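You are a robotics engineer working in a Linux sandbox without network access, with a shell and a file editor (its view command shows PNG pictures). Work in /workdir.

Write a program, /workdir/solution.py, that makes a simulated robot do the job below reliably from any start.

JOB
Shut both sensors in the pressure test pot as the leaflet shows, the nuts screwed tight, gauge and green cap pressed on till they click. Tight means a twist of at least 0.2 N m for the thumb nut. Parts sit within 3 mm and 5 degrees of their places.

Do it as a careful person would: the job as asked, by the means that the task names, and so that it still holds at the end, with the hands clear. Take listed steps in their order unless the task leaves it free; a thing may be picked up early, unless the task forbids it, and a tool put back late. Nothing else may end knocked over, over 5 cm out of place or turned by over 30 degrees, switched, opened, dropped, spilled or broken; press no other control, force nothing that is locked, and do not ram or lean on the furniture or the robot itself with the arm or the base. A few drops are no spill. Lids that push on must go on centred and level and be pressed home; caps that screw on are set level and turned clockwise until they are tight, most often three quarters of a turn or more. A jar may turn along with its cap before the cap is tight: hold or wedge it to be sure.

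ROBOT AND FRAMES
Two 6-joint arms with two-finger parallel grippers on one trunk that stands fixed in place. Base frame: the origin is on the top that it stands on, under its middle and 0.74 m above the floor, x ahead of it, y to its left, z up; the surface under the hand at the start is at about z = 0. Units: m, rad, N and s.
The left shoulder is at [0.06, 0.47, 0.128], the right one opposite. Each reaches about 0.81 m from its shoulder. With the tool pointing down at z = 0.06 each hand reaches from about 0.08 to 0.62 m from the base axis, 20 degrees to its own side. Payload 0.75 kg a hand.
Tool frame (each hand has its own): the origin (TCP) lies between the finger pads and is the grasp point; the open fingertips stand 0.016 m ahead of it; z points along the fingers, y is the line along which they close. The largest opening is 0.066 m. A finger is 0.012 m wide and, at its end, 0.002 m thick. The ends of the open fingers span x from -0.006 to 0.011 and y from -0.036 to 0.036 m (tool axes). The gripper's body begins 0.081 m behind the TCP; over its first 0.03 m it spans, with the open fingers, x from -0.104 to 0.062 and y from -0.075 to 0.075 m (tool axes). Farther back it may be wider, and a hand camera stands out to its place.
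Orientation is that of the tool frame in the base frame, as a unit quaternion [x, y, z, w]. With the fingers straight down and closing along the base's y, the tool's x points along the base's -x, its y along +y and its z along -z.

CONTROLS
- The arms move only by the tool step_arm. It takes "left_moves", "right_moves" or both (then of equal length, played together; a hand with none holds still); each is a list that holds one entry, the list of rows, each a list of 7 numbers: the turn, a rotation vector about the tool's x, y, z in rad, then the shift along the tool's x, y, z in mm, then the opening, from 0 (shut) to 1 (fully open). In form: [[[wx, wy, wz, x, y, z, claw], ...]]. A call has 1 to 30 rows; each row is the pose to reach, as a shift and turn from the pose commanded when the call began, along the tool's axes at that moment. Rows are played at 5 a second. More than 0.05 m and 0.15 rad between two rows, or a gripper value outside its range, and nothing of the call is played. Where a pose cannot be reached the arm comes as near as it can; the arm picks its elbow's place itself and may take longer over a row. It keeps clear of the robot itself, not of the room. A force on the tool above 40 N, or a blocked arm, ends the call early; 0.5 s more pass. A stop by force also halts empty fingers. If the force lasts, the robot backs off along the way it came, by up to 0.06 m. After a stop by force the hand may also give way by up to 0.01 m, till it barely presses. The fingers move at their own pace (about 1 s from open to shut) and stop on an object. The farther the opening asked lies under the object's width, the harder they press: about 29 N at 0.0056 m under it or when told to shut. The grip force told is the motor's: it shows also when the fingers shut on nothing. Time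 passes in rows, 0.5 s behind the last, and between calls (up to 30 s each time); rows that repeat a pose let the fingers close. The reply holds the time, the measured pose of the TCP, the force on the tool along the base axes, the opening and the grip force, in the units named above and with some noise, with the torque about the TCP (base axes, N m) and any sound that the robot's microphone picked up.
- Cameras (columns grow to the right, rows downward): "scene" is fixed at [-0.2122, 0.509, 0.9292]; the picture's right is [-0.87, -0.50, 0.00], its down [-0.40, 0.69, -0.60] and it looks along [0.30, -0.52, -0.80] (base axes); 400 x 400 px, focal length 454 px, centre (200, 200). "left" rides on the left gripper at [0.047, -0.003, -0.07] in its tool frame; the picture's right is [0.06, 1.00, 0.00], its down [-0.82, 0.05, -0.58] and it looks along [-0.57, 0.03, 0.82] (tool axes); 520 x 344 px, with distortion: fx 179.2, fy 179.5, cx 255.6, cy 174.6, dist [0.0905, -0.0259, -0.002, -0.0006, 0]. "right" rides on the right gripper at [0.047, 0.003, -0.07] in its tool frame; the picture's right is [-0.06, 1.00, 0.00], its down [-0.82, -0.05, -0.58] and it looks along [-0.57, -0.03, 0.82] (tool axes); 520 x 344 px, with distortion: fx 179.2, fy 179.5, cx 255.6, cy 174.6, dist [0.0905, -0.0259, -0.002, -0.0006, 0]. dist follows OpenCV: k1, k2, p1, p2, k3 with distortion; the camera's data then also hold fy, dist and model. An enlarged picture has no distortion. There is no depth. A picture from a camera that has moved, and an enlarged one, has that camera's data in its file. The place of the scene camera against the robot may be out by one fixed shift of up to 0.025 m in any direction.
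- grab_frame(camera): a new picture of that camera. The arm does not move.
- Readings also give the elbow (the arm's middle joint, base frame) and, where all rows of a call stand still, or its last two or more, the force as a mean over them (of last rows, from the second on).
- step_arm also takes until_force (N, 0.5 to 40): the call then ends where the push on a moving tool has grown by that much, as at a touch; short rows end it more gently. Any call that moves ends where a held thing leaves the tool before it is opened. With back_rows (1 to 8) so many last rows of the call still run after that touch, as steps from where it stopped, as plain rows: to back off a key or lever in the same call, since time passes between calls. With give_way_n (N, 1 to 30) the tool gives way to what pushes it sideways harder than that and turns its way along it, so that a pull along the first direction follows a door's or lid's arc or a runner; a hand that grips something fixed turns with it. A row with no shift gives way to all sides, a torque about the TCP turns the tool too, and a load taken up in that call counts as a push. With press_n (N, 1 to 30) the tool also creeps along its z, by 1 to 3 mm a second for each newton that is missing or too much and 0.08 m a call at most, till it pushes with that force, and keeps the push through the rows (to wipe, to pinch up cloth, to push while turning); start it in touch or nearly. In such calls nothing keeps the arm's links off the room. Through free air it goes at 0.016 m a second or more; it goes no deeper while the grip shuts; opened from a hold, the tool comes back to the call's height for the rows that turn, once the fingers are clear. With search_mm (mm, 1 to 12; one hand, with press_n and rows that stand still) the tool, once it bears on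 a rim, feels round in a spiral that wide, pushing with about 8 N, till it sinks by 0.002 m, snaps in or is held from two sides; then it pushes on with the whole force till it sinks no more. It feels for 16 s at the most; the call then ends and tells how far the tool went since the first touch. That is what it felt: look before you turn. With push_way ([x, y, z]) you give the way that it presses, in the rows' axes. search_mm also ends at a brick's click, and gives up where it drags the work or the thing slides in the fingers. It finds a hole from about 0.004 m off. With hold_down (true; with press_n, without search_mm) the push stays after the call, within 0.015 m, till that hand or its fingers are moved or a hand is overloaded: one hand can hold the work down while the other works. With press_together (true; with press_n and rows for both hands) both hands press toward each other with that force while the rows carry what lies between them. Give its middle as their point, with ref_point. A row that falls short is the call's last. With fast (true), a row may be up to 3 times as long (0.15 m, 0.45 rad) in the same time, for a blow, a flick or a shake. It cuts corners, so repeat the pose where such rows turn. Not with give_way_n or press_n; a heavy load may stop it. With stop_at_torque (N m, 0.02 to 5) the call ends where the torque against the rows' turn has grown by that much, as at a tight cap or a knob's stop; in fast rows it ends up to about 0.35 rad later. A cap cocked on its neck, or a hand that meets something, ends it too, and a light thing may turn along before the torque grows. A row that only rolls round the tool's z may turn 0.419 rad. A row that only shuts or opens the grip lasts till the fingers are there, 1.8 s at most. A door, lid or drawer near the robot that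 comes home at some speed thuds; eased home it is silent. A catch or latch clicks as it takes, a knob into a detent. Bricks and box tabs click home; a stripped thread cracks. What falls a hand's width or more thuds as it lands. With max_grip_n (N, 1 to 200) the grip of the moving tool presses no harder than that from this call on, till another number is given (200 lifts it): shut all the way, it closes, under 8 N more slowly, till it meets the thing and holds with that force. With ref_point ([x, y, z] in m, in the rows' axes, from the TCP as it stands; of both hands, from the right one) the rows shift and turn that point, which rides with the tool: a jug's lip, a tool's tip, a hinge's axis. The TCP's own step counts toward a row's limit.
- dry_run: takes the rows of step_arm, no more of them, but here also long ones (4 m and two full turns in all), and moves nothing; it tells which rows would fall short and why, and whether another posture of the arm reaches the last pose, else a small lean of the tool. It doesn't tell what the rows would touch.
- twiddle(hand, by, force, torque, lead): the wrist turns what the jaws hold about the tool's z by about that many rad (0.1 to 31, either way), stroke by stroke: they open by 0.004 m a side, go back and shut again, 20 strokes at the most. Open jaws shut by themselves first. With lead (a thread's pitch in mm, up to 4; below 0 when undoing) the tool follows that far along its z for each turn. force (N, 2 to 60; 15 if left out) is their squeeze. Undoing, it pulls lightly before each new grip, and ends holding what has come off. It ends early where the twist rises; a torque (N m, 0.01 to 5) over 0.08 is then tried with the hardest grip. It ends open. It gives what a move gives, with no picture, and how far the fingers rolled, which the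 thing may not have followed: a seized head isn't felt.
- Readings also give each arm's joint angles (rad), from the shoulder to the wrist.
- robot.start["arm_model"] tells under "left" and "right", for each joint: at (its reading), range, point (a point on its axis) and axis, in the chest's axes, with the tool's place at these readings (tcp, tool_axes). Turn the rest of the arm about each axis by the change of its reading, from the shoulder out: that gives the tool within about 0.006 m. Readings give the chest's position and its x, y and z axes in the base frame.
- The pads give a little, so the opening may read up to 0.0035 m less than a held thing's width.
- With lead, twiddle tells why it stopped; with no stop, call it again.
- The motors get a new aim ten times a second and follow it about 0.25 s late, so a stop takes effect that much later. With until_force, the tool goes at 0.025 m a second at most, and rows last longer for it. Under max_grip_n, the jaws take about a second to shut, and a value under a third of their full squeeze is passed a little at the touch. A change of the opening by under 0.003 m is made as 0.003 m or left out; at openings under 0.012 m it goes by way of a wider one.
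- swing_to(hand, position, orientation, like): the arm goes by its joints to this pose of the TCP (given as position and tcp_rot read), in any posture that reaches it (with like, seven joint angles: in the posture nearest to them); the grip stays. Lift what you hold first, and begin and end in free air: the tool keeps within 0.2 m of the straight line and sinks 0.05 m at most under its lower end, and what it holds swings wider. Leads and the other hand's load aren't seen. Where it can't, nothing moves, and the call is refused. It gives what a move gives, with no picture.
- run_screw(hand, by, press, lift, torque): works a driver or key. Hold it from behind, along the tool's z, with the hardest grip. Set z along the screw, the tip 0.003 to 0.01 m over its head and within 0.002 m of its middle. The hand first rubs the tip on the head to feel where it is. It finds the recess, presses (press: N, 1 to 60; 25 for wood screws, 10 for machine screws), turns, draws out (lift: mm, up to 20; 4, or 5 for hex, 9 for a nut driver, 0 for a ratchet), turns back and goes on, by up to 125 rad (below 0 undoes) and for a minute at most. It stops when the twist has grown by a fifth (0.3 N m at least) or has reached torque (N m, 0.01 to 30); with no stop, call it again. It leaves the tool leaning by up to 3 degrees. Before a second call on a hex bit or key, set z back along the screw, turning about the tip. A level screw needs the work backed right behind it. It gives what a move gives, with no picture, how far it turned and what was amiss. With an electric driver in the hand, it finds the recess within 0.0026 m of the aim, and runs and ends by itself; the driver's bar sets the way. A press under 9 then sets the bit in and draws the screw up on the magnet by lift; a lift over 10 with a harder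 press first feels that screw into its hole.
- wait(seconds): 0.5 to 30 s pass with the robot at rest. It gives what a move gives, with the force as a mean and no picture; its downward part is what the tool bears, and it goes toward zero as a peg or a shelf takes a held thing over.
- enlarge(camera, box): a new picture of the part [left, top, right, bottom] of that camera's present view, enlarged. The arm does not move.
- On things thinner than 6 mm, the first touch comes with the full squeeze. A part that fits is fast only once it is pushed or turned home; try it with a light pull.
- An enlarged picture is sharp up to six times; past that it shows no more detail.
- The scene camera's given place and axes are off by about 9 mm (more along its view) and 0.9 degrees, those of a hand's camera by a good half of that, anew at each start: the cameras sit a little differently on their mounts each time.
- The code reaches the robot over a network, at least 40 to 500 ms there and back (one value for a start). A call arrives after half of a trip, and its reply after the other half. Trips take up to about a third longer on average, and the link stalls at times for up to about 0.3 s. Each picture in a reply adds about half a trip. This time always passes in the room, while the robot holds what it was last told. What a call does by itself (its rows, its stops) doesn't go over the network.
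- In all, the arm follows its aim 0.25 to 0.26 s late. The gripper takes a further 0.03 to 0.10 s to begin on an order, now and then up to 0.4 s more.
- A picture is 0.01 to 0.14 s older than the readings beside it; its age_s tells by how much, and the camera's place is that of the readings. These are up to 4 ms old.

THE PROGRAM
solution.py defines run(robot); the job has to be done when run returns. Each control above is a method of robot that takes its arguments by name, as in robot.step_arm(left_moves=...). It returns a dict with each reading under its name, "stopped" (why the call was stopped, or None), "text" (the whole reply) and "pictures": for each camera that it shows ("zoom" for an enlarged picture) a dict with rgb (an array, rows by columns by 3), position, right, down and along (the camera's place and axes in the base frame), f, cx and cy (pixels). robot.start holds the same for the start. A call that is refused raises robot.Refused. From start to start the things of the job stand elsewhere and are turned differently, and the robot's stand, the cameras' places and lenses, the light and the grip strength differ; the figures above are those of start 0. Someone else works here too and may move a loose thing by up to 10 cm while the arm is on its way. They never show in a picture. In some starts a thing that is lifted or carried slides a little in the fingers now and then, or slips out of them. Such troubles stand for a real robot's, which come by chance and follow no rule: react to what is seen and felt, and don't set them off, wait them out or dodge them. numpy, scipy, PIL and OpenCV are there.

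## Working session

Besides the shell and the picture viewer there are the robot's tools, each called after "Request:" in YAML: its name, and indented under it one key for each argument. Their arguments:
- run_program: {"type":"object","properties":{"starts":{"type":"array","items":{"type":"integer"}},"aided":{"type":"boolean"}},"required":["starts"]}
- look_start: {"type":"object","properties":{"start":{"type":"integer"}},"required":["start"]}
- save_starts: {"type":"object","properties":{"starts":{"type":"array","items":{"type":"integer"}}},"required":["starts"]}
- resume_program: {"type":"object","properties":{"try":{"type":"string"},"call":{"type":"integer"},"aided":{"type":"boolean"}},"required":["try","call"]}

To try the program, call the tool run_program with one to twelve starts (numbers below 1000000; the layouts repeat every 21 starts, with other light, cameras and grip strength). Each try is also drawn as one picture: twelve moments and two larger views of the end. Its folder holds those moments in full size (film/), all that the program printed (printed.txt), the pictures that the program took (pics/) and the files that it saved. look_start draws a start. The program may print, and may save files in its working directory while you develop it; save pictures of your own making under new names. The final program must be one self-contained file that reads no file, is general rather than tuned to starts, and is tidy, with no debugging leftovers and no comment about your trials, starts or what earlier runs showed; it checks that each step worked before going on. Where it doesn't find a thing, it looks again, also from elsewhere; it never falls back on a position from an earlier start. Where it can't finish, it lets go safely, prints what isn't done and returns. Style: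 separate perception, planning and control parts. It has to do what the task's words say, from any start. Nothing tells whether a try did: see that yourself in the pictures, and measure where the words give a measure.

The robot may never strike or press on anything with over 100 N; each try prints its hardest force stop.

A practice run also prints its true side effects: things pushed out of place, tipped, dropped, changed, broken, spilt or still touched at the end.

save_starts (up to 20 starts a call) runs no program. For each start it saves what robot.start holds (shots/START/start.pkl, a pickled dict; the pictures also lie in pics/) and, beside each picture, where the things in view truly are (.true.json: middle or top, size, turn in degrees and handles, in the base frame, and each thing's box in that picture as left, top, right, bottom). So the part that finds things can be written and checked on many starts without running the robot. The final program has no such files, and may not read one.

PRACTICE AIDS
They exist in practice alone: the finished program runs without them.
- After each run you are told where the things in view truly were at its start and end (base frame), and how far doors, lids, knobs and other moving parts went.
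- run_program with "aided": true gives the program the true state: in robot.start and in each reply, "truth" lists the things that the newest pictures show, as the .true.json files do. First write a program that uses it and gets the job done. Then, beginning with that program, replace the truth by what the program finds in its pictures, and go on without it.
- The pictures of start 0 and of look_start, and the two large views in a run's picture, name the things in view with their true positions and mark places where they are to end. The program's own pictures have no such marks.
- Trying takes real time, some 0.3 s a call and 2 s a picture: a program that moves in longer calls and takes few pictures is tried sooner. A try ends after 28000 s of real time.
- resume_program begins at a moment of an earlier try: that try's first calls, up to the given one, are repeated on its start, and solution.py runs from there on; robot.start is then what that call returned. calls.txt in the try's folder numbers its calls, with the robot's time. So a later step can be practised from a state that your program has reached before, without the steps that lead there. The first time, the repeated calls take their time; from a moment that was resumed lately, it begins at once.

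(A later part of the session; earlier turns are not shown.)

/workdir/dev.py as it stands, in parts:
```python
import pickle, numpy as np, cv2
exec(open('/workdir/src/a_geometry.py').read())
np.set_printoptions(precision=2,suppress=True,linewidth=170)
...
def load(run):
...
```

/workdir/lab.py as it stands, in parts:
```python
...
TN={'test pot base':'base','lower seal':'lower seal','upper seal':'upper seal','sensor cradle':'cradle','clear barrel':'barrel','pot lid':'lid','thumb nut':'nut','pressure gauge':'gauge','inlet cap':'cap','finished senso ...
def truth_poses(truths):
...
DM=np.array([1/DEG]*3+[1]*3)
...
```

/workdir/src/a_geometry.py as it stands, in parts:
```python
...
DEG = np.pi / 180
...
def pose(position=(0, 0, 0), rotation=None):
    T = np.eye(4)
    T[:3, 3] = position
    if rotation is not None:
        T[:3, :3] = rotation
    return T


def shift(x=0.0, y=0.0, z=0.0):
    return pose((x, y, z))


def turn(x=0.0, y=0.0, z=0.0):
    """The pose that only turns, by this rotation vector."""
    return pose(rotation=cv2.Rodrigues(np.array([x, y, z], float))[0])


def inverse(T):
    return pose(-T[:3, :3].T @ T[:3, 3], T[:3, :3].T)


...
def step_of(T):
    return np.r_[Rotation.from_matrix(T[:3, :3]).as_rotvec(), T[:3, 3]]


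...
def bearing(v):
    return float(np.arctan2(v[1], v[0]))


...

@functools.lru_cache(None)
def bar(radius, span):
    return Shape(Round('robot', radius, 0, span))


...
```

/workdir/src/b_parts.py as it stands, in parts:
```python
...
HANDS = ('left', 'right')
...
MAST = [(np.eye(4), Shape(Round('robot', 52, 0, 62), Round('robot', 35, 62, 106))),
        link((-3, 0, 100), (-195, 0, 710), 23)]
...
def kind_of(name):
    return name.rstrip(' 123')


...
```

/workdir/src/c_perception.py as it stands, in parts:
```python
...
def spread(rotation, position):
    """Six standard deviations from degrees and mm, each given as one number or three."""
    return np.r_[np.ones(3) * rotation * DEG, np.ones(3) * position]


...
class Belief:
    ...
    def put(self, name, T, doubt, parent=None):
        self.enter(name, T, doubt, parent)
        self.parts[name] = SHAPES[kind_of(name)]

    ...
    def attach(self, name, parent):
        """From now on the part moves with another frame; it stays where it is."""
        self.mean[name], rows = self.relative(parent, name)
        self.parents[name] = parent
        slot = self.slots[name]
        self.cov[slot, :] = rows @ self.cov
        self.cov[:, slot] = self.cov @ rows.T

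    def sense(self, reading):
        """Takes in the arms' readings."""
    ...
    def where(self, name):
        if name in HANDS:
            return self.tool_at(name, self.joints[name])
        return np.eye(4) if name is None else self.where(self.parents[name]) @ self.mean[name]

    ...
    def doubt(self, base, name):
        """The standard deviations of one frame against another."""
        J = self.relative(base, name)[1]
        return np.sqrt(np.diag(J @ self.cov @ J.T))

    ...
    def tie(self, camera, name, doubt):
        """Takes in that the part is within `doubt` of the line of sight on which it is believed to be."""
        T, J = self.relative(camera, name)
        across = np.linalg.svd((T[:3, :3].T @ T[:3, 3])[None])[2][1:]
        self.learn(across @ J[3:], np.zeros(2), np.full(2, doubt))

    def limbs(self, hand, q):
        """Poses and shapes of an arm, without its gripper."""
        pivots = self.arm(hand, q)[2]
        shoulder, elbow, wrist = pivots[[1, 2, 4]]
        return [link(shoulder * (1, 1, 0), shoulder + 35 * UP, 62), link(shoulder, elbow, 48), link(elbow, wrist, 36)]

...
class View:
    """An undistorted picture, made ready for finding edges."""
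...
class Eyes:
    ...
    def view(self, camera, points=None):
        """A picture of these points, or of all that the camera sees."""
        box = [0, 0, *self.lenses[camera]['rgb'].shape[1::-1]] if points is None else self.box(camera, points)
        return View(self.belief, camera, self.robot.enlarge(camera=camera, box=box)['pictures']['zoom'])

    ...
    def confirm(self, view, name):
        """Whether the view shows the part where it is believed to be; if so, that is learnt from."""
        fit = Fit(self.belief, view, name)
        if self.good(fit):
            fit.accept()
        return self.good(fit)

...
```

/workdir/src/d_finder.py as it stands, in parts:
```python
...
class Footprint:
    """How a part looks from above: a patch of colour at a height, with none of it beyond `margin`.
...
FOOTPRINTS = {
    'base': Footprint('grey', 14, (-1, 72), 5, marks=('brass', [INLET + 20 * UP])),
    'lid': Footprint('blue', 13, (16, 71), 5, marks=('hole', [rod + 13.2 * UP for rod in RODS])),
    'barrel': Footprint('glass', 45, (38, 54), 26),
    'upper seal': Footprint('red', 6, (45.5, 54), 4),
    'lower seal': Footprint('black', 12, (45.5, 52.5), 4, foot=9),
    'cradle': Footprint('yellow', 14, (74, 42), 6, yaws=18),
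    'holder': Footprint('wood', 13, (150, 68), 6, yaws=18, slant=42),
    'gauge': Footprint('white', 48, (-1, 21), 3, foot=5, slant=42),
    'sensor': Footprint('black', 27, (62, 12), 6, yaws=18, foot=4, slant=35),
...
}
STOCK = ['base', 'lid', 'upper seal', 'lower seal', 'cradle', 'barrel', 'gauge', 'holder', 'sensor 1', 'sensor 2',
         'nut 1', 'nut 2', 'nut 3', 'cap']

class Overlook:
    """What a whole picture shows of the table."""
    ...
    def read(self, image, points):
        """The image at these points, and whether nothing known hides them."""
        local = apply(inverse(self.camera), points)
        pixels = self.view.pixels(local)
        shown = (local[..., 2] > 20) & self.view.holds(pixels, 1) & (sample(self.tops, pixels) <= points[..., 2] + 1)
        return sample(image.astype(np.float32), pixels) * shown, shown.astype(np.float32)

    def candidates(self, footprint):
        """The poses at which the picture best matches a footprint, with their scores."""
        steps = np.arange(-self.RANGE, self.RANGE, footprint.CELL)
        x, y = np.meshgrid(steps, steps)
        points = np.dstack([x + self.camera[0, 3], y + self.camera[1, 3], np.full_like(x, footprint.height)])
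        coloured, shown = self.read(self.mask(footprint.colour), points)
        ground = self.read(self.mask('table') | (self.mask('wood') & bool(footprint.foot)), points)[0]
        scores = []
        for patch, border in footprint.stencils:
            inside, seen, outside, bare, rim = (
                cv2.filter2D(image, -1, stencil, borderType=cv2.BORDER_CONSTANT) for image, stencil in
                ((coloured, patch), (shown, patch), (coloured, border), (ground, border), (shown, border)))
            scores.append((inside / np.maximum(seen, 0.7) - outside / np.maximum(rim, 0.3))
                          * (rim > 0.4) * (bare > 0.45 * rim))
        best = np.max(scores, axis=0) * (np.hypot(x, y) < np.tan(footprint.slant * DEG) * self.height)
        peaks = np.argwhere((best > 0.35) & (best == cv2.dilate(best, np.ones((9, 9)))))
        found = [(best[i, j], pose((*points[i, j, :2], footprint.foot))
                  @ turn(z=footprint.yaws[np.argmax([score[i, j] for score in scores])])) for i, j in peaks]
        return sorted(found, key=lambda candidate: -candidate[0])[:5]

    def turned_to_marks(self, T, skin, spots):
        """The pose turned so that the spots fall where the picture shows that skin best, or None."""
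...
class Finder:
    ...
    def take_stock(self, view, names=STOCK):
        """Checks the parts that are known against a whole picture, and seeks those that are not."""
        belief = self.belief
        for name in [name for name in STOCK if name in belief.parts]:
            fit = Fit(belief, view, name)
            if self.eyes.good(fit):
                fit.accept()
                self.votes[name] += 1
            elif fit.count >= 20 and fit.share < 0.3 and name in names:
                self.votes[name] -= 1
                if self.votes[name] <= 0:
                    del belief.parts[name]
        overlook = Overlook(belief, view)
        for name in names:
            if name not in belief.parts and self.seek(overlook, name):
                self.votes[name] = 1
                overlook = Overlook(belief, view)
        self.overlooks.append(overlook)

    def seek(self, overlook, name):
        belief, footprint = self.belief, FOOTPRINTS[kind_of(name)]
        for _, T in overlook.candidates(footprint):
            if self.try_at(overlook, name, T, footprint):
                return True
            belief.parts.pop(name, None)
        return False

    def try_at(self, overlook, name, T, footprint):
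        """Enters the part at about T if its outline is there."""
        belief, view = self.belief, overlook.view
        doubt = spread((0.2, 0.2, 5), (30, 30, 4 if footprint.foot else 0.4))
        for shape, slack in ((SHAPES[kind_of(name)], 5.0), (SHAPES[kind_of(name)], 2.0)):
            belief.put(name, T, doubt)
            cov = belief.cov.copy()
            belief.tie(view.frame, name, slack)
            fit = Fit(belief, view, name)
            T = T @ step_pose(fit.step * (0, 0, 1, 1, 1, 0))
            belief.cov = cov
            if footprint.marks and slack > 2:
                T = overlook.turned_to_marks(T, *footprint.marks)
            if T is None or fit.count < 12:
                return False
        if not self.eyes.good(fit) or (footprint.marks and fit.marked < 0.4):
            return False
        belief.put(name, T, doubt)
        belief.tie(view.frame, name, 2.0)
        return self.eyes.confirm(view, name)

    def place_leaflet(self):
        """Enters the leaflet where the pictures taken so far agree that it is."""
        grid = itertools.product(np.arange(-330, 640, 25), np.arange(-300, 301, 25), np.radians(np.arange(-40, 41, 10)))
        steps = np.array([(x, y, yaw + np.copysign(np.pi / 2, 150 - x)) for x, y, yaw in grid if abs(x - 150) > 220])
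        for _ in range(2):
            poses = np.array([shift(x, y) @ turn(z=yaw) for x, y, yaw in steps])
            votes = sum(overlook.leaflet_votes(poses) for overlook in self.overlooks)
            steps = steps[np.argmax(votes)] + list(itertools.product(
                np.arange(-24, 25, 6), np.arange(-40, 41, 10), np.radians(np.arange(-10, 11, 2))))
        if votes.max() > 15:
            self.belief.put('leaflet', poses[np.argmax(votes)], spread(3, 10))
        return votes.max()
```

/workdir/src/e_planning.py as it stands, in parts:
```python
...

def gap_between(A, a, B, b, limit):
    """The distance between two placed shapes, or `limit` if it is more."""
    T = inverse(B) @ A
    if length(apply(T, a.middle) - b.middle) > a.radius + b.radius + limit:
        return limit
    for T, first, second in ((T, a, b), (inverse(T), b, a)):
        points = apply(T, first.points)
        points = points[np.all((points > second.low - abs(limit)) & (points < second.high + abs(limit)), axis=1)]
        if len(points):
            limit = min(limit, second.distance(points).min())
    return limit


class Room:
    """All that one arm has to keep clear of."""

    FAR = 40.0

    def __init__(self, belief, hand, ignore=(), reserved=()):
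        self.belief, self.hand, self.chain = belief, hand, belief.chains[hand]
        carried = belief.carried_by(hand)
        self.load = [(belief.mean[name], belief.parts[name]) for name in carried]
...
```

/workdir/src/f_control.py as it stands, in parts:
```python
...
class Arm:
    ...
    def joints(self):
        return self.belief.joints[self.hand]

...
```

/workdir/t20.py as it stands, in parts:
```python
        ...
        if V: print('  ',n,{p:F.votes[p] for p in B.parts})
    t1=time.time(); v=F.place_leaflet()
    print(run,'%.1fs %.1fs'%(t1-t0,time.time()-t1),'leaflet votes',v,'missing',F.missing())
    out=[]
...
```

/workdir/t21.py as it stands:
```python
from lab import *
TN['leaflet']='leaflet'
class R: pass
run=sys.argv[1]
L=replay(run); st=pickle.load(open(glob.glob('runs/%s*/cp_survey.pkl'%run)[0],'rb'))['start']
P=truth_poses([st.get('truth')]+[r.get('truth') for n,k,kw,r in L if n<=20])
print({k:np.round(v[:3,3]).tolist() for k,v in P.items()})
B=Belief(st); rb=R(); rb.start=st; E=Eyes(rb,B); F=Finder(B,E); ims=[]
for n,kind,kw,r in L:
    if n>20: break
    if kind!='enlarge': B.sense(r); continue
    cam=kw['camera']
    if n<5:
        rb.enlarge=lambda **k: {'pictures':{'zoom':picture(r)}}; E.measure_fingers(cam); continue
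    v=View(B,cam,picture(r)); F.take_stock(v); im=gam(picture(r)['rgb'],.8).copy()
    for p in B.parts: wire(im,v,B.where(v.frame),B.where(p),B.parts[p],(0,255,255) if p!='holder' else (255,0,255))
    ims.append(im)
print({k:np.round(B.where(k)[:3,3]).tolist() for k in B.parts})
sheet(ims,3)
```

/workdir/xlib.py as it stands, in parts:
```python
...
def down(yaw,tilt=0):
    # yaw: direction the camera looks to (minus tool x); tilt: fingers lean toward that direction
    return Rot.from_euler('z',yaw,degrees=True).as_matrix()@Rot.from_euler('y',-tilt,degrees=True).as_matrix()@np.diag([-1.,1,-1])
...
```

View /workdir/v/a.png

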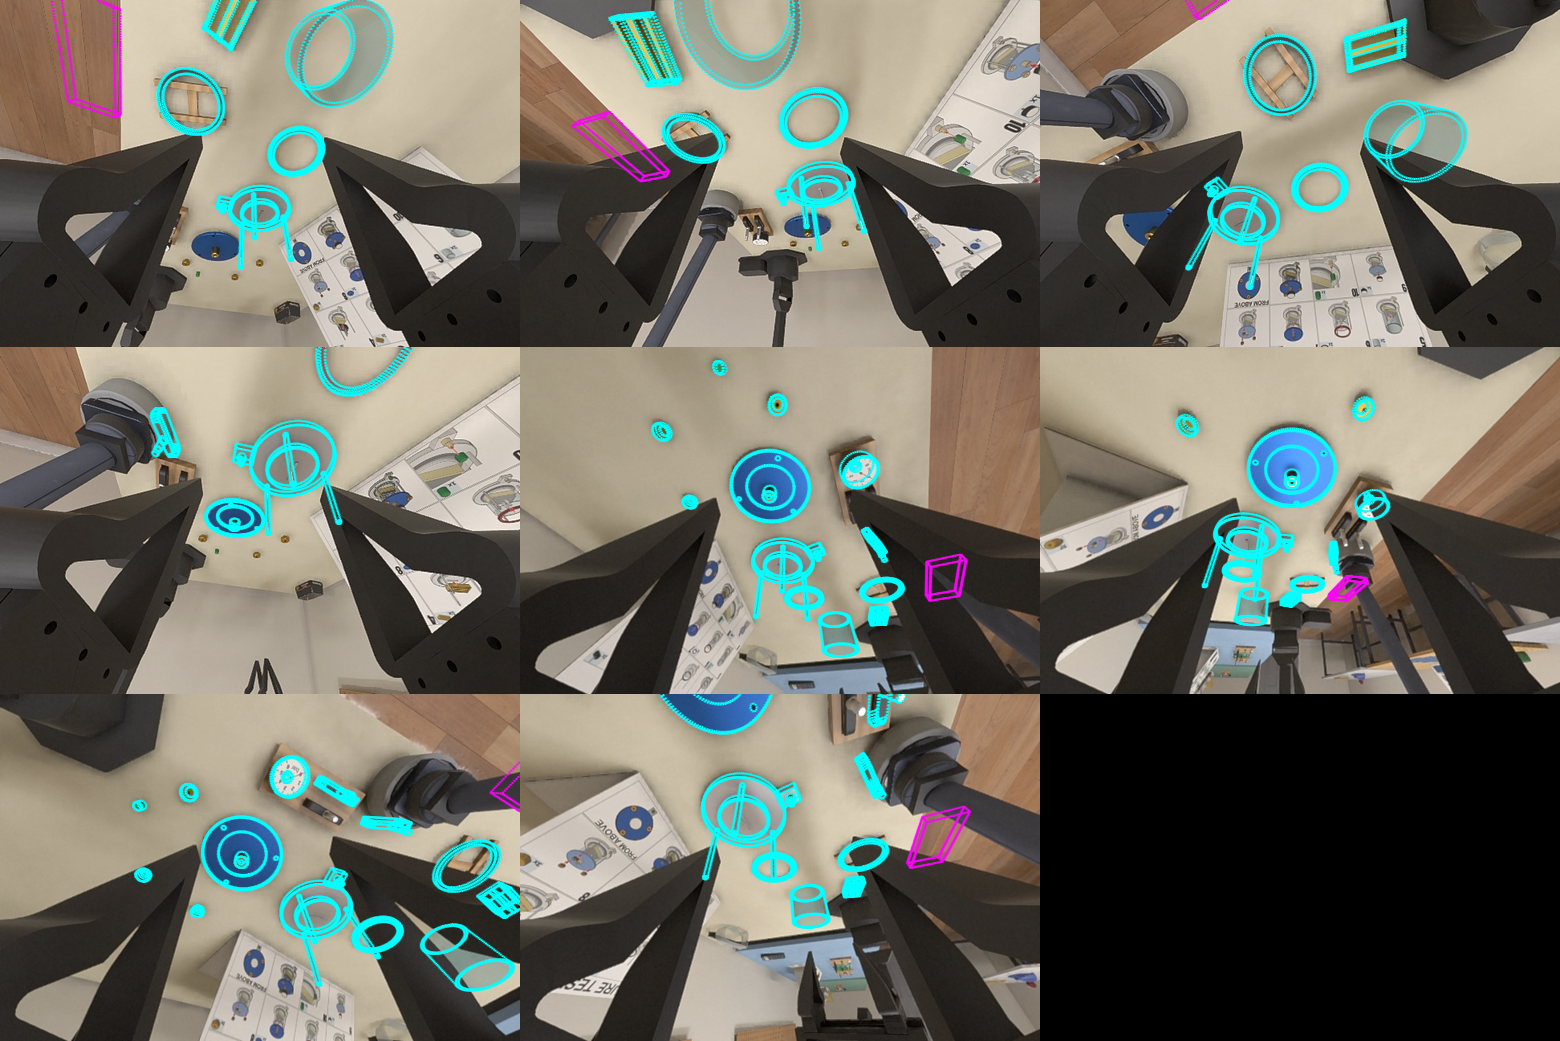

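```bash
cd /workdir && python3 - <<'E'
p='src/d_finder.py'; s=open(p).read()
s=s.replace("""    'holder': Footprint('wood', 13, (150, 68), 6, yaws=18, slant=42),
""","")
s=s.replace("""STOCK = ['base', 'lid', 'upper seal', 'lower seal', 'cradle', 'barrel', 'gauge', 'holder', 'sensor 1', 'sensor 2',
         'nut 1', 'nut 2', 'nut 3', 'cap']""","""STOCK = ['base', 'lid', 'upper seal', 'lower seal', 'cradle', 'barrel', 'gauge', 'sensor 1', 'sensor 2',
         'nut 1', 'nut 2', 'nut 3', 'cap']""")
s=s.replace("""        belief, footprint = self.belief, FOOTPRINTS[kind_of(name)]
        for _, T in overlook.candidates(footprint):
            if self.try_at(overlook, name, T, footprint):
                return True
            belief.parts.pop(name, None)
        return False
""","""        belief, footprint = self.belief, FOOTPRINTS[kind_of(name)]
        for _, T in overlook.candidates(footprint):
            if self.try_at(overlook, name, T, footprint) and self.has_room(name):
                return self.eyes.confirm(overlook.view, name) or not belief.parts.pop(name)
            belief.parts.pop(name, None)
        return False

    def has_room(self, name):
        \"\"\"Whether the part is apart from the robot and from the other parts.\"\"\"
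        belief, T = self.belief, self.belief.where(name)
        others = [other for other in belief.parts if other not in (name, 'holder', 'leaflet')]
        bodies = MAST + [belief.limbs(hand, belief.joints[hand])[0] for hand in HANDS]
        bodies += [(belief.where(other), belief.parts[other]) for other in others]
        return all(gap_between(T, belief.parts[name], *body, 1.0) > -2 for body in bodies)
""")
s=s.replace("""        belief.tie(view.frame, name, 2.0)
        return self.eyes.confirm(view, name)
""","""        belief.tie(view.frame, name, 2.0)
        return True

    def place_holder(self):
        \"\"\"Enters the wooden holder, in which the sensors and the gauge stand.\"\"\"
        first, second, gauge = (self.belief.where(name)[:3, 3] for name in ('sensor 1', 'sensor 2', 'gauge'))
        middle = (first + second) / 2 * (1, 1, 0)
        self.belief.put('holder', pose(middle) @ turn(z=bearing(gauge - middle)) @ shift(x=31), spread((0, 0, 3), (3, 3, 0)))
""")
open(p,'w').write(s)
# move gap_between to geometry
p='src/e_planning.py'; s=open(p).read()
i=s.index('def gap_between'); j=s.index('class Room:')
fn=s[i:j]; s=s[:i]+s[j:]; open(p,'w').write(s)
p='src/a_geometry.py'; s=open(p).read()
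s=s.replace('@functools.lru_cache(None)\ndef bar(',fn+'@functools.lru_cache(None)\ndef bar('); open(p,'w').write(s)
for p in ('t20.py','t21.py'):
    s=open(p).read(); s=s.replace("'runs/%s*/cp_survey.pkl'%run","'runs/%s/cp_survey.pkl'%run"); open(p,'w').write(s)
s=open('t20.py').read()
s=s.replace("t1=time.time(); v=F.place_leaflet()","t1=time.time(); v=F.place_leaflet()\n    if all(k in B.parts for k in ('sensor 1','sensor 2','gauge')): F.place_holder()")
open('t20.py','w').write(s)
E
python3 t20.py
```

```text
035_start1 12.3s 0.6s leaflet votes 158.18359375 missing ['nut 1']
    upper seal@6/8:11 lower seal@6/7:9z8.7 cradle@6/6:11/-1d barrel@6/6:12 base@12/5:9/-1d lid@12/5:7/-1d gauge@14/3:6z5.5 nut 1@14/1:8 nut 2@14/3:6 nut 3@14/3:8 cap@14/2:7 sensor 1@18/2:7/-0dz4.5 sensor 2@18/2:7/1dz2.4 leaflet@None/None:21/-1d holder@None/None:7/0d
035_start12 6.8s 0.6s leaflet votes 74.0751953125 missing []
    base@6/6:4/-1d lid@6/5:4/-0d gauge@6/6:1z4.8 sensor 1@6/7:1/0dz4.4 sensor 2@6/7:0/-0dz4.9 nut 1@6/3:5 cap@6/3:3 nut 2@8/4:4 nut 3@10/4:4 upper seal@14/3:6 lower seal@14/4:4z8.8 cradle@14/3:6/-0d barrel@16/2:7 leaflet@None/None:685/164d holder@None/None:1/0d
035_start15 9.8s 0.7s leaflet votes 170.06103515625 missing []
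    base@6/6:3/-0d upper seal@6/7:2 lower seal@6/6:2z8.5 cradle@6/5:1/0d barrel@6/6:1 lid@14/4:4/-0d gauge@14/3:5z4.9 sensor 1@14/3:3/-0dz4.5 sensor 2@14/2:4/-0dz6.4 nut 1@14/2:7 nut 2@14/3:5 nut 3@14/3:5 cap@14/3:6 leaflet@None/None:11/3d holder@None/None:5/0d
035_start3 9.4s 0.6s leaflet votes 146.3466796875 missing ['nut 1']
    base@6/7:3/2d upper seal@6/5:2 lower seal@6/3:2z8.4 cradle@6/3:1/0d barrel@6/3:1 lid@14/4:3/0d gauge@14/3:3z6.7 sensor 1@14/2:4/-1dz6.2 sensor 2@14/3:2/-2dz3.9 nut 1@14/1:5 nut 2@14/2:4 nut 3@14/3:4 cap@16/2:3 leaflet@None/None:12/1d holder@None/None:3/-1d
035_start7 11.0s 0.6s leaflet votes 131.71142578125 missing ['sensor 2']
    upper seal@6/6:5 lower seal@6/5:2z9.1 cradle@6/6:5/-0d barrel@6/4:7 base@8/7:4/-0d lid@14/4:3/-1d gauge@14/2:2z5.9 sensor 1@14/3:1/-1dz5.3 nut 1@14/3:4 nut 2@14/2:4 nut 3@14/3:3 cap@14/3:3 sensor 2@18/1:2/-1dz2.6 leaflet@None/None:13/-3d holder@None/None:2/-0d
035_start8 7.4s 0.6s leaflet votes 68.73046875 missing ['nut 3']
    base@6/8:3/-0d lid@6/5:0/-1d sensor 1@6/6:3/-1dz4.7 nut 1@6/6:1 nut 2@6/6:2 cap@6/4:3 gauge@8/5:3z5.2 sensor 2@8/6:3/-1dz5.1 upper seal@14/3:5 lower seal@14/4:5z8.8 cradle@14/3:7/-1d barrel@16/2:6 leaflet@None/None:676/-174d holder@None/None:2/-1d
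021_start0 9.3s 0.6s leaflet votes 171.388671875 missing ['nut 2']
    upper seal@6/7:2 lower seal@6/6:2z9.3 cradle@6/4:1/-0d barrel@6/6:3 base@12/5:3/-0d lid@14/4:3/-0d gauge@14/3:3z5.7 sensor 1@14/2:24/2dz3.2 sensor 2@14/2:23/-2dz1.9 nut 1@14/2:4 nut 2@14/1:4 nut 3@14/2:3 cap@16/2:3 leaflet@None/None:8/0d holder@None/None:24/0d
```

```bash
cd /workdir && python3 t21.py 021_start0; python3 - <<'E'
from lab import *
import json
TN['leaflet']='leaflet'
for s in range(20):
    tr=[json.load(open(f)) for f in glob.glob('shots/%d/pics/*.true.json'%s)]
    tr=[t['things'] if isinstance(t,dict) and 'things' in t else t for t in tr]
    P=truth_poses(tr); T=P.get('leaflet')
    print(s,None if T is None else (np.round(T[:2,3]),round(bearing(T[:3,0])/DEG)), np.round(P['base'][:2,3]) if 'base' in P else None, round(bearing(P['base'][:3,0])/DEG) if 'base' in P else None)
E
```

```text
{'base': [210.0, -22.0, 0.0], 'lower seal': [31.0, 144.0, 9.0], 'cradle': [-10.0, 258.0, 0.0], 'sensor 1': [41.0, -190.0, 4.0], 'sensor 2': [72.0, -177.0, 4.0], 'barrel': [189.0, 306.0, 0.0], 'upper seal': [254.0, 171.0, 0.0], 'lid': [273.0, -213.0, 0.0], 'nut 1': [216.0, -366.0, 0.0], 'nut 2': [164.0, -373.0, 0.0], 'nut 3': [292.0, -349.0, 0.0], 'gauge': [85.0, -254.0, 5.0], 'holder': [68.0, -212.0, 0.0], 'leaflet': [499.0, -48.0, 0.0], 'cap': [99.0, -336.0, 0.0]}
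{'upper seal': [256.0, 169.0, -1.0], 'lower seal': [32.0, 143.0, 9.0], 'cradle': [-9.0, 258.0, 0.0], 'barrel': [191.0, 304.0, 0.0], 'base': [211.0, -24.0, 0.0], 'lid': [274.0, -216.0, -0.0], 'gauge': [85.0, -257.0, 6.0], 'sensor 1': [49.0, -212.0, 3.0], 'sensor 2': [80.0, -199.0, 2.0], 'nut 1': [216.0, -370.0, -0.0], 'nut 2': [293.0, -353.0, -0.0], 'nut 3': [164.0, -376.0, -0.0], 'cap': [99.0, -339.0, 0.0]}
0 (array([499., -48.]), -98) [210. -22.] -90
1 (array([524.,  61.]), -105) [260.   8.] -83
2 (array([524., -48.]), -100) [221.  -4.] -88
3 (array([531., -84.]), -83) [201.  -8.] -88
4 (array([492., -80.]), -83) [259.   1.] -84
5 (array([479., 118.]), -88) [250.  -5.] -103
6 (array([534.,  27.]), -98) [196.  16.] -93
7 (array([521.,  67.]), -71) [223.  51.] -81
8 None [158.  -1.] 104
9 (array([488., -24.]), -104) [213. -60.] -95
10 None [219.  23.] -95
11 None [182.  -2.] -94
12 None [154.  -4.] 84
13 (array([ 517., -157.]), -95) [192. -51.] -82
14 (array([509., 118.]), -100) [218.  -3.] -94
15 None [176.  17.] -93
16 None [141.  18.] 94
17 None [196. -21.] -92
18 None [140.   7.] 91
19 None [239.   0.] -86
```

View /workdir/v/a.png

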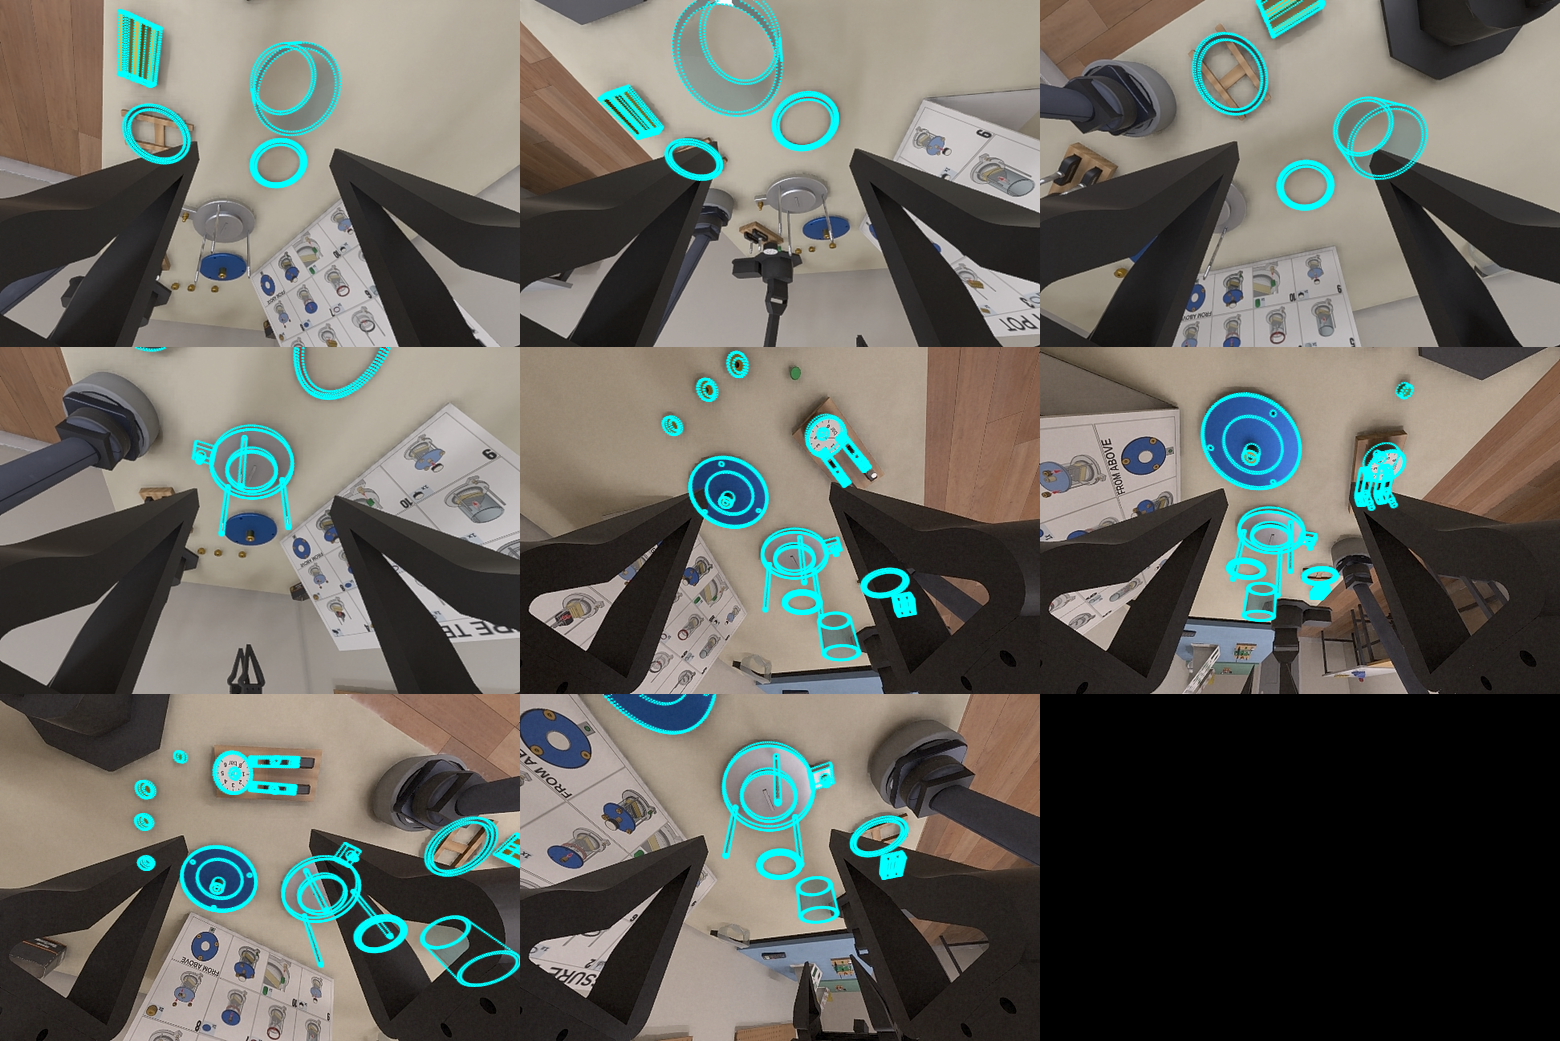

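```bash
cd /workdir && python3 - <<'E'
from lab import *
import json
for s in range(20):
    tr=[json.load(open(f)) for f in glob.glob('shots/%d/pics/*.true.json'%s)]
    tr=[t['things'] if isinstance(t,dict) and 'things' in t else t for t in tr]
    P=truth_poses(tr)
    if 'holder' in P: print(s,[(k,np.round((inverse(P['holder'])@P[k])[:3,3],1).tolist()) for k in ('sensor 1','sensor 2','gauge') if k in P])
E
python3 - <<'E'
p='/workdir/src/d_finder.py'; s=open(p).read()
i=s.index('    def place_holder(self):'); j=s.index('    def place_leaflet')
s=s[:i]+'''    def seek_holder(self, overlook):
        """Enters the wooden holder and the sensors, which stand in it beside the gauge."""
        belief = self.belief
        backs = [(x - 46, y, 29) for x in (-57, -47, -15, -5) for y in (-17, 17)]
        T = overlook.turned_to_marks(belief.where('gauge'), 'black', backs)
        if T is None or not overlook.is_steep(T[:3, 3], 42):
            return
        places = {'holder': shift(-46, 0, -5), 'sensor 1': shift(-77, 17, -1), 'sensor 2': shift(-77, -17, -1)}
        for name, place in places.items():
            belief.put(name, inverse(belief.where('gauge')) @ T @ place, spread((0.2, 0.2, 3), (1.5, 3, 1)), 'gauge')
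            belief.attach(name, None)
        found = all(self.eyes.confirm(overlook.view, name) for name in ('sensor 1', 'sensor 2'))
        for name in places:
            self.votes[name] = 1
            if not found:
                del belief.parts[name]

'''+s[j:]
s=s.replace('''        for name in names:
            if name not in belief.parts and self.seek(overlook, name):
                self.votes[name] = 1
                overlook = Overlook(belief, view)
        self.overlooks.append(overlook)
''','''        for name in names:
            if name not in belief.parts and (kind_of(name) != 'sensor' or 'holder' in belief.parts):
                if self.seek(overlook, name):
                    self.votes[name] = 1
                    overlook = Overlook(belief, view)
        if 'gauge' in belief.parts and 'holder' not in belief.parts:
            self.seek_holder(overlook)
        self.overlooks.append(overlook)
''')
s=s.replace('''    def candidates(self, footprint):''','''    def is_steep(self, points, slant):
        """Whether these points are seen within `slant` degrees of straight down."""
        return np.linalg.norm(points[..., :2] - self.camera[:2, 3], axis=-1) < np.tan(slant * DEG) * self.height

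    def candidates(self, footprint):''')
s=s.replace("(np.hypot(x, y) < np.tan(footprint.slant * DEG) * self.height)","self.is_steep(points, footprint.slant)")
open(p,'w').write(s)
s=open('/workdir/t20.py').read()
s=s.replace("t1=time.time(); v=F.place_leaflet()\n    if all(k in B.parts for k in ('sensor 1','sensor 2','gauge')): F.place_holder()","""B.sense(st); F.take_stock(View(B,'scene',st['pictures']['scene']),[]); print('   scene',step_of(inverse(B.mounts['scene'])@B.mean['scene camera'])*DM, B.doubt(None,'scene camera')*DM)
    t1=time.time(); v=F.place_leaflet()""")
open('/workdir/t20.py','w').write(s)
E
cd /workdir; python3 t20.py
```

```text
0 [('sensor 1', [-30.5, -16.8, 4.0]), ('sensor 2', [-31.0, 16.8, 4.0]), ('gauge', [45.3, 0.0, 5.0])]
1 [('sensor 1', [-30.1, -17.6, 4.0]), ('sensor 2', [-30.9, 16.4, 4.0]), ('gauge', [46.0, 0.4, 5.0])]
3 [('sensor 1', [-29.9, -17.2, 4.0]), ('sensor 2', [-29.8, 17.8, 4.0]), ('gauge', [46.1, 0.4, 5.0])]
4 [('sensor 1', [-29.2, -16.0, 4.0]), ('sensor 2', [-29.9, 17.1, 4.0]), ('gauge', [46.1, -0.2, 5.0])]
6 [('sensor 1', [-29.9, -16.1, 4.0]), ('sensor 2', [-29.7, 17.5, 4.0]), ('gauge', [45.6, 0.9, 5.0])]
7 [('sensor 1', [-29.8, -16.7, 4.0]), ('sensor 2', [-30.1, 17.2, 4.0]), ('gauge', [45.4, -0.0, 5.0])]
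8 [('sensor 1', [-29.5, -17.2, 4.0]), ('sensor 2', [-29.4, 17.0, 4.0]), ('gauge', [46.6, 0.1, 5.0])]
9 [('sensor 1', [-30.2, -16.3, 4.0]), ('sensor 2', [-29.9, 17.8, 4.0]), ('gauge', [45.9, -0.3, 5.0])]
11 [('sensor 1', [-29.3, -17.4, 4.0]), ('sensor 2', [-29.8, 16.6, 4.0]), ('gauge', [46.5, 0.6, 5.0])]
12 [('sensor 1', [-29.9, -17.6, 4.0]), ('sensor 2', [-30.5, 16.1, 4.0]), ('gauge', [45.9, 0.2, 5.0])]
13 [('sensor 1', [-29.6, -16.4, 4.0]), ('sensor 2', [-29.4, 17.2, 4.0]), ('gauge', [46.7, 0.1, 5.0])]
15 [('sensor 1', [-30.3, -16.4, 4.0]), ('sensor 2', [-29.4, 17.2, 4.0]), ('gauge', [45.8, -0.3, 5.0])]
16 [('sensor 1', [-30.6, -16.9, 4.0]), ('sensor 2', [-30.4, 17.1, 4.0]), ('gauge', [46.0, 0.4, 5.0])]
18 [('sensor 1', [-29.3, -17.4, 4.0]), ('sensor 2', [-29.2, 16.4, 4.0]), ('gauge', [46.5, -0.1, 5.0])]
   scene [ -0.15  -0.15  -0.3  -10.5    2.31  -4.71] [0.13 0.12 0.08 2.95 2.98 1.24]
035_start1 4.4s 0.7s leaflet votes 183.18408203125 missing []
    upper seal@6/9:11 lower seal@6/8:9z8.7 cradle@6/7:11/-1d barrel@6/6:12 base@12/6:9/-1d lid@12/6:7/-1d gauge@14/4:6z4.8 nut 1@14/2:8 nut 2@14/4:6 nut 3@14/4:8 cap@14/3:7 holder@18/1:7/-0d sensor 1@18/3:7/0dz3.7 sensor 2@18/2:7/-1dz3.6 leaflet@None/None:21/-1d
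   scene [ -0.67   0.09   0.8  -16.82  -4.96   8.56] [0.11 0.12 0.08 3.02 2.91 1.37]
035_start12 5.7s 0.7s leaflet votes 74.486328125 missing []
    base@6/7:4/-1d lid@6/6:3/-0d gauge@6/7:1z4.9 nut 1@6/4:5 cap@6/4:3 holder@6/1:1/-0d sensor 1@6/8:0/0dz4.3 sensor 2@6/8:0/-0dz4.7 nut 2@8/5:4 nut 3@10/5:4 upper seal@14/4:6 lower seal@14/5:4z8.9 cradle@14/4:6/-0d barrel@16/3:7 leaflet@None/None:691/164d
   scene [ 0.08 -0.06  0.39 -3.78 15.    2.33] [0.09 0.1  0.07 1.64 1.57 1.  ]
035_start15 4.3s 0.7s leaflet votes 212.17236328125 missing []
    base@6/7:3/-0d upper seal@6/8:2 lower seal@6/7:2z8.5 cradle@6/6:1/-0d barrel@6/6:1 lid@14/5:4/-0d gauge@14/4:5z4.8 nut 1@14/3:6 nut 2@14/4:5 nut 3@14/4:5 cap@14/4:6 holder@18/1:4/2d sensor 1@18/2:3/0dz3.8 sensor 2@18/2:4/1dz3.8 leaflet@None/None:11/3d
   scene [-0.85  0.05 -0.52 15.95  7.07  9.69] [0.12 0.11 0.09 2.16 2.36 1.03]
035_start3 4.3s 0.7s leaflet votes 189.7236328125 missing []
    base@6/9:1/1d upper seal@6/9:0 lower seal@6/7:2z8.9 cradle@6/5:2/0d barrel@6/5:1 lid@14/5:2/1d gauge@14/4:3z6.2 nut 1@14/2:5 nut 2@14/3:4 nut 3@14/4:4 cap@16/2:4 holder@18/1:4/-1dz1.2 sensor 1@18/2:3/-1dz5.5 sensor 2@18/2:3/-1dz5.0 leaflet@None/None:12/1d
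   scene [ -0.3   -0.52  -0.07  22.99 -20.13   1.1 ] [0.18 0.19 0.15 3.85 3.46 2.42]
035_start7 4.8s 0.7s leaflet votes 159.2802734375 missing ['cradle', 'sensor 1', 'sensor 2']
    upper seal@6/4:9 lower seal@6/5:11z11.4 barrel@6/2:7 base@8/7:12/1d gauge@14/2:3z3.8 nut 1@14/2:5 nut 2@14/3:4 nut 3@14/3:3 cap@14/2:3 lid@16/3:7/-2d holder@18/1:5/-2dz-1.2 sensor 1@18/1:5/-1dz2.6 sensor 2@18/1:5/-1dz2.5 leaflet@None/None:13/-3d
   scene [ -0.71   1.26  -0.43 -10.35  -3.08  32.81] [0.13 0.1  0.07 2.   2.39 0.98]
035_start8 6.0s 0.7s leaflet votes 73.3984375 missing ['nut 3']
    base@6/9:4/-0d lid@6/6:1/-1d nut 1@6/6:1 nut 2@6/7:3 cap@6/5:3 gauge@8/6:3z5.3 holder@8/1:3/-1d sensor 1@8/6:4/-1dz4.6 sensor 2@8/7:4/-1dz4.9 upper seal@14/4:6 lower seal@14/5:6z8.8 cradle@14/4:7/-1d barrel@16/3:7 leaflet@None/None:673/-176d
   scene [-0.35  0.01 -0.28 11.74 11.26 12.33] [0.1  0.11 0.09 2.02 2.1  1.09]
021_start0 4.4s 0.6s leaflet votes 212.5634765625 missing []
    upper seal@6/8:2 lower seal@6/7:2z9.2 cradle@6/5:1/-0d barrel@6/7:3 base@12/6:3/-0d lid@14/5:3/0d gauge@14/4:3z5.8 nut 1@14/3:4 nut 2@14/2:4 nut 3@14/3:3 cap@16/3:3 holder@18/1:2/0d sensor 1@18/2:3/0dz4.9 sensor 2@18/2:3/0dz5.1 leaflet@None/None:8/0d
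```

```bash
cd /workdir; python3 t20.py -v 035_start7 | cut -c1-250; python3 t21.py 035_start7
```

```text
     try base [182.89  43.53] False
     try upper seal [197.89 206.03] True
     try lower seal [ 12.25 131.16] True
     try cradle [110.75 301.1 ] True
     try barrel [323.29 388.62] True
   6 {'upper seal': 1, 'lower seal': 1, 'cradle': 1, 'barrel': 1}
     try base [225.43  49.54] True
   8 {'upper seal': 2, 'lower seal': 2, 'cradle': 2, 'barrel': 1, 'base': 1}
     try gauge [352.07 209.12] False
   10 {'upper seal': 3, 'lower seal': 3, 'cradle': 3, 'barrel': 1, 'base': 2}
     try lid [ 223.28 -151.33] False
   12 {'upper seal': 3, 'lower seal': 3, 'cradle': 3, 'barrel': 1, 'base': 3}
     try lid [ 214.35 -163.03] False
     try gauge [  31.85 -220.53] True
     try nut 1 [ 241.92 -327.54] True
     try nut 2 [ 182.01 -329.52] True
     try nut 3 [ 137.04 -316.75] True
     try cap [  12.06 -291.57] True
   14 {'upper seal': 3, 'lower seal': 4, 'cradle': 2, 'barrel': 1, 'base': 4, 'gauge': 1, 'nut 1': 1, 'nut 2': 1, 'nut 3': 1, 'cap': 1}
     try lid [ 216.66 -157.49] True
   16 {'upper seal': 3, 'lower seal': 4, 'cradle': 1, 'barrel': 1, 'base': 5, 'gauge': 1, 'nut 1': 2, 'nut 2': 2, 'nut 3': 2, 'cap': 1, 'lid': 1}
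   18 {'upper seal': 3, 'lower seal': 4, 'cradle': 1, 'barrel': 1, 'base': 5, 'gauge': 2, 'nut 1': 2, 'nut 2': 3, 'nut 3': 3, 'cap': 2, 'lid': 2, 'holder': 1, 'sensor 1': 1, 'sensor 2': 1}
   20 {'upper seal': 3, 'lower seal': 4, 'barrel': 1, 'base': 6, 'gauge': 2, 'nut 1': 2, 'nut 2': 3, 'nut 3': 3, 'cap': 2, 'lid': 3, 'holder': 1, 'sensor 1': 1, 'sensor 2': 1}
   scene [ -0.3   -0.52  -0.07  22.99 -20.13   1.1 ] [0.18 0.19 0.15 3.85 3.46 2.42]
035_start7 5.0s 0.7s leaflet votes 159.2802734375 missing ['cradle', 'sensor 1', 'sensor 2']
    upper seal@6/4:9 lower seal@6/5:11z11.4 barrel@6/2:7 base@8/7:12/1d gauge@14/2:3z3.8 nut 1@14/2:5 nut 2@14/3:4 nut 3@14/3:3 cap@14/2:3 lid@16/3:7/-2d holder@18/1:5/-2dz-1.2 sensor 1@18/1:5/-1dz2.6 sensor 2@18/1:5/-1dz2.5 leaflet@None/None:13/-3d
{'base': [223.0, 51.0, 0.0], 'lower seal': [17.0, 129.0, 9.0], 'cradle': [105.0, 297.0, 0.0], 'sensor 1': [31.0, -136.0, 4.0], 'sensor 2': [64.0, -144.0, 4.0], 'barrel': [302.0, 385.0, 0.0], 'upper seal': [236.0, 215.0, 0.0], 'lid': [214.0, -151.0, 0.0], 'nut 1': [141.0, -312.0, 0.0], 'nut 2': [190.0, -322.0, 0.0], 'nut 3': [251.0, -319.0, 0.0], 'gauge': [29.0, -213.0, 5.0], 'cap': [13.0, -290.0, 0.0], 'holder': [40.0, -169.0, 0.0], 'leaflet': [521.0, 67.0, 0.0]}
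{'upper seal': [245.0, 212.0, -0.0], 'lower seal': [27.0, 123.0, 12.0], 'barrel': [309.0, 385.0, -0.0], 'base': [235.0, 48.0, 1.0], 'gauge': [32.0, -213.0, 4.0], 'nut 1': [251.0, -324.0, -0.0], 'nut 2': [190.0, -326.0, -0.0], 'nut 3': [142.0, -314.0, -0.0], 'cap': [15.0, -289.0, -0.0], 'lid': [219.0, -156.0, -0.0], 'holder': [45.0, -169.0, -1.0], 'sensor 1': [69.0, -144.0, 3.0], 'sensor 2': [36.0, -135.0, 3.0]}
```

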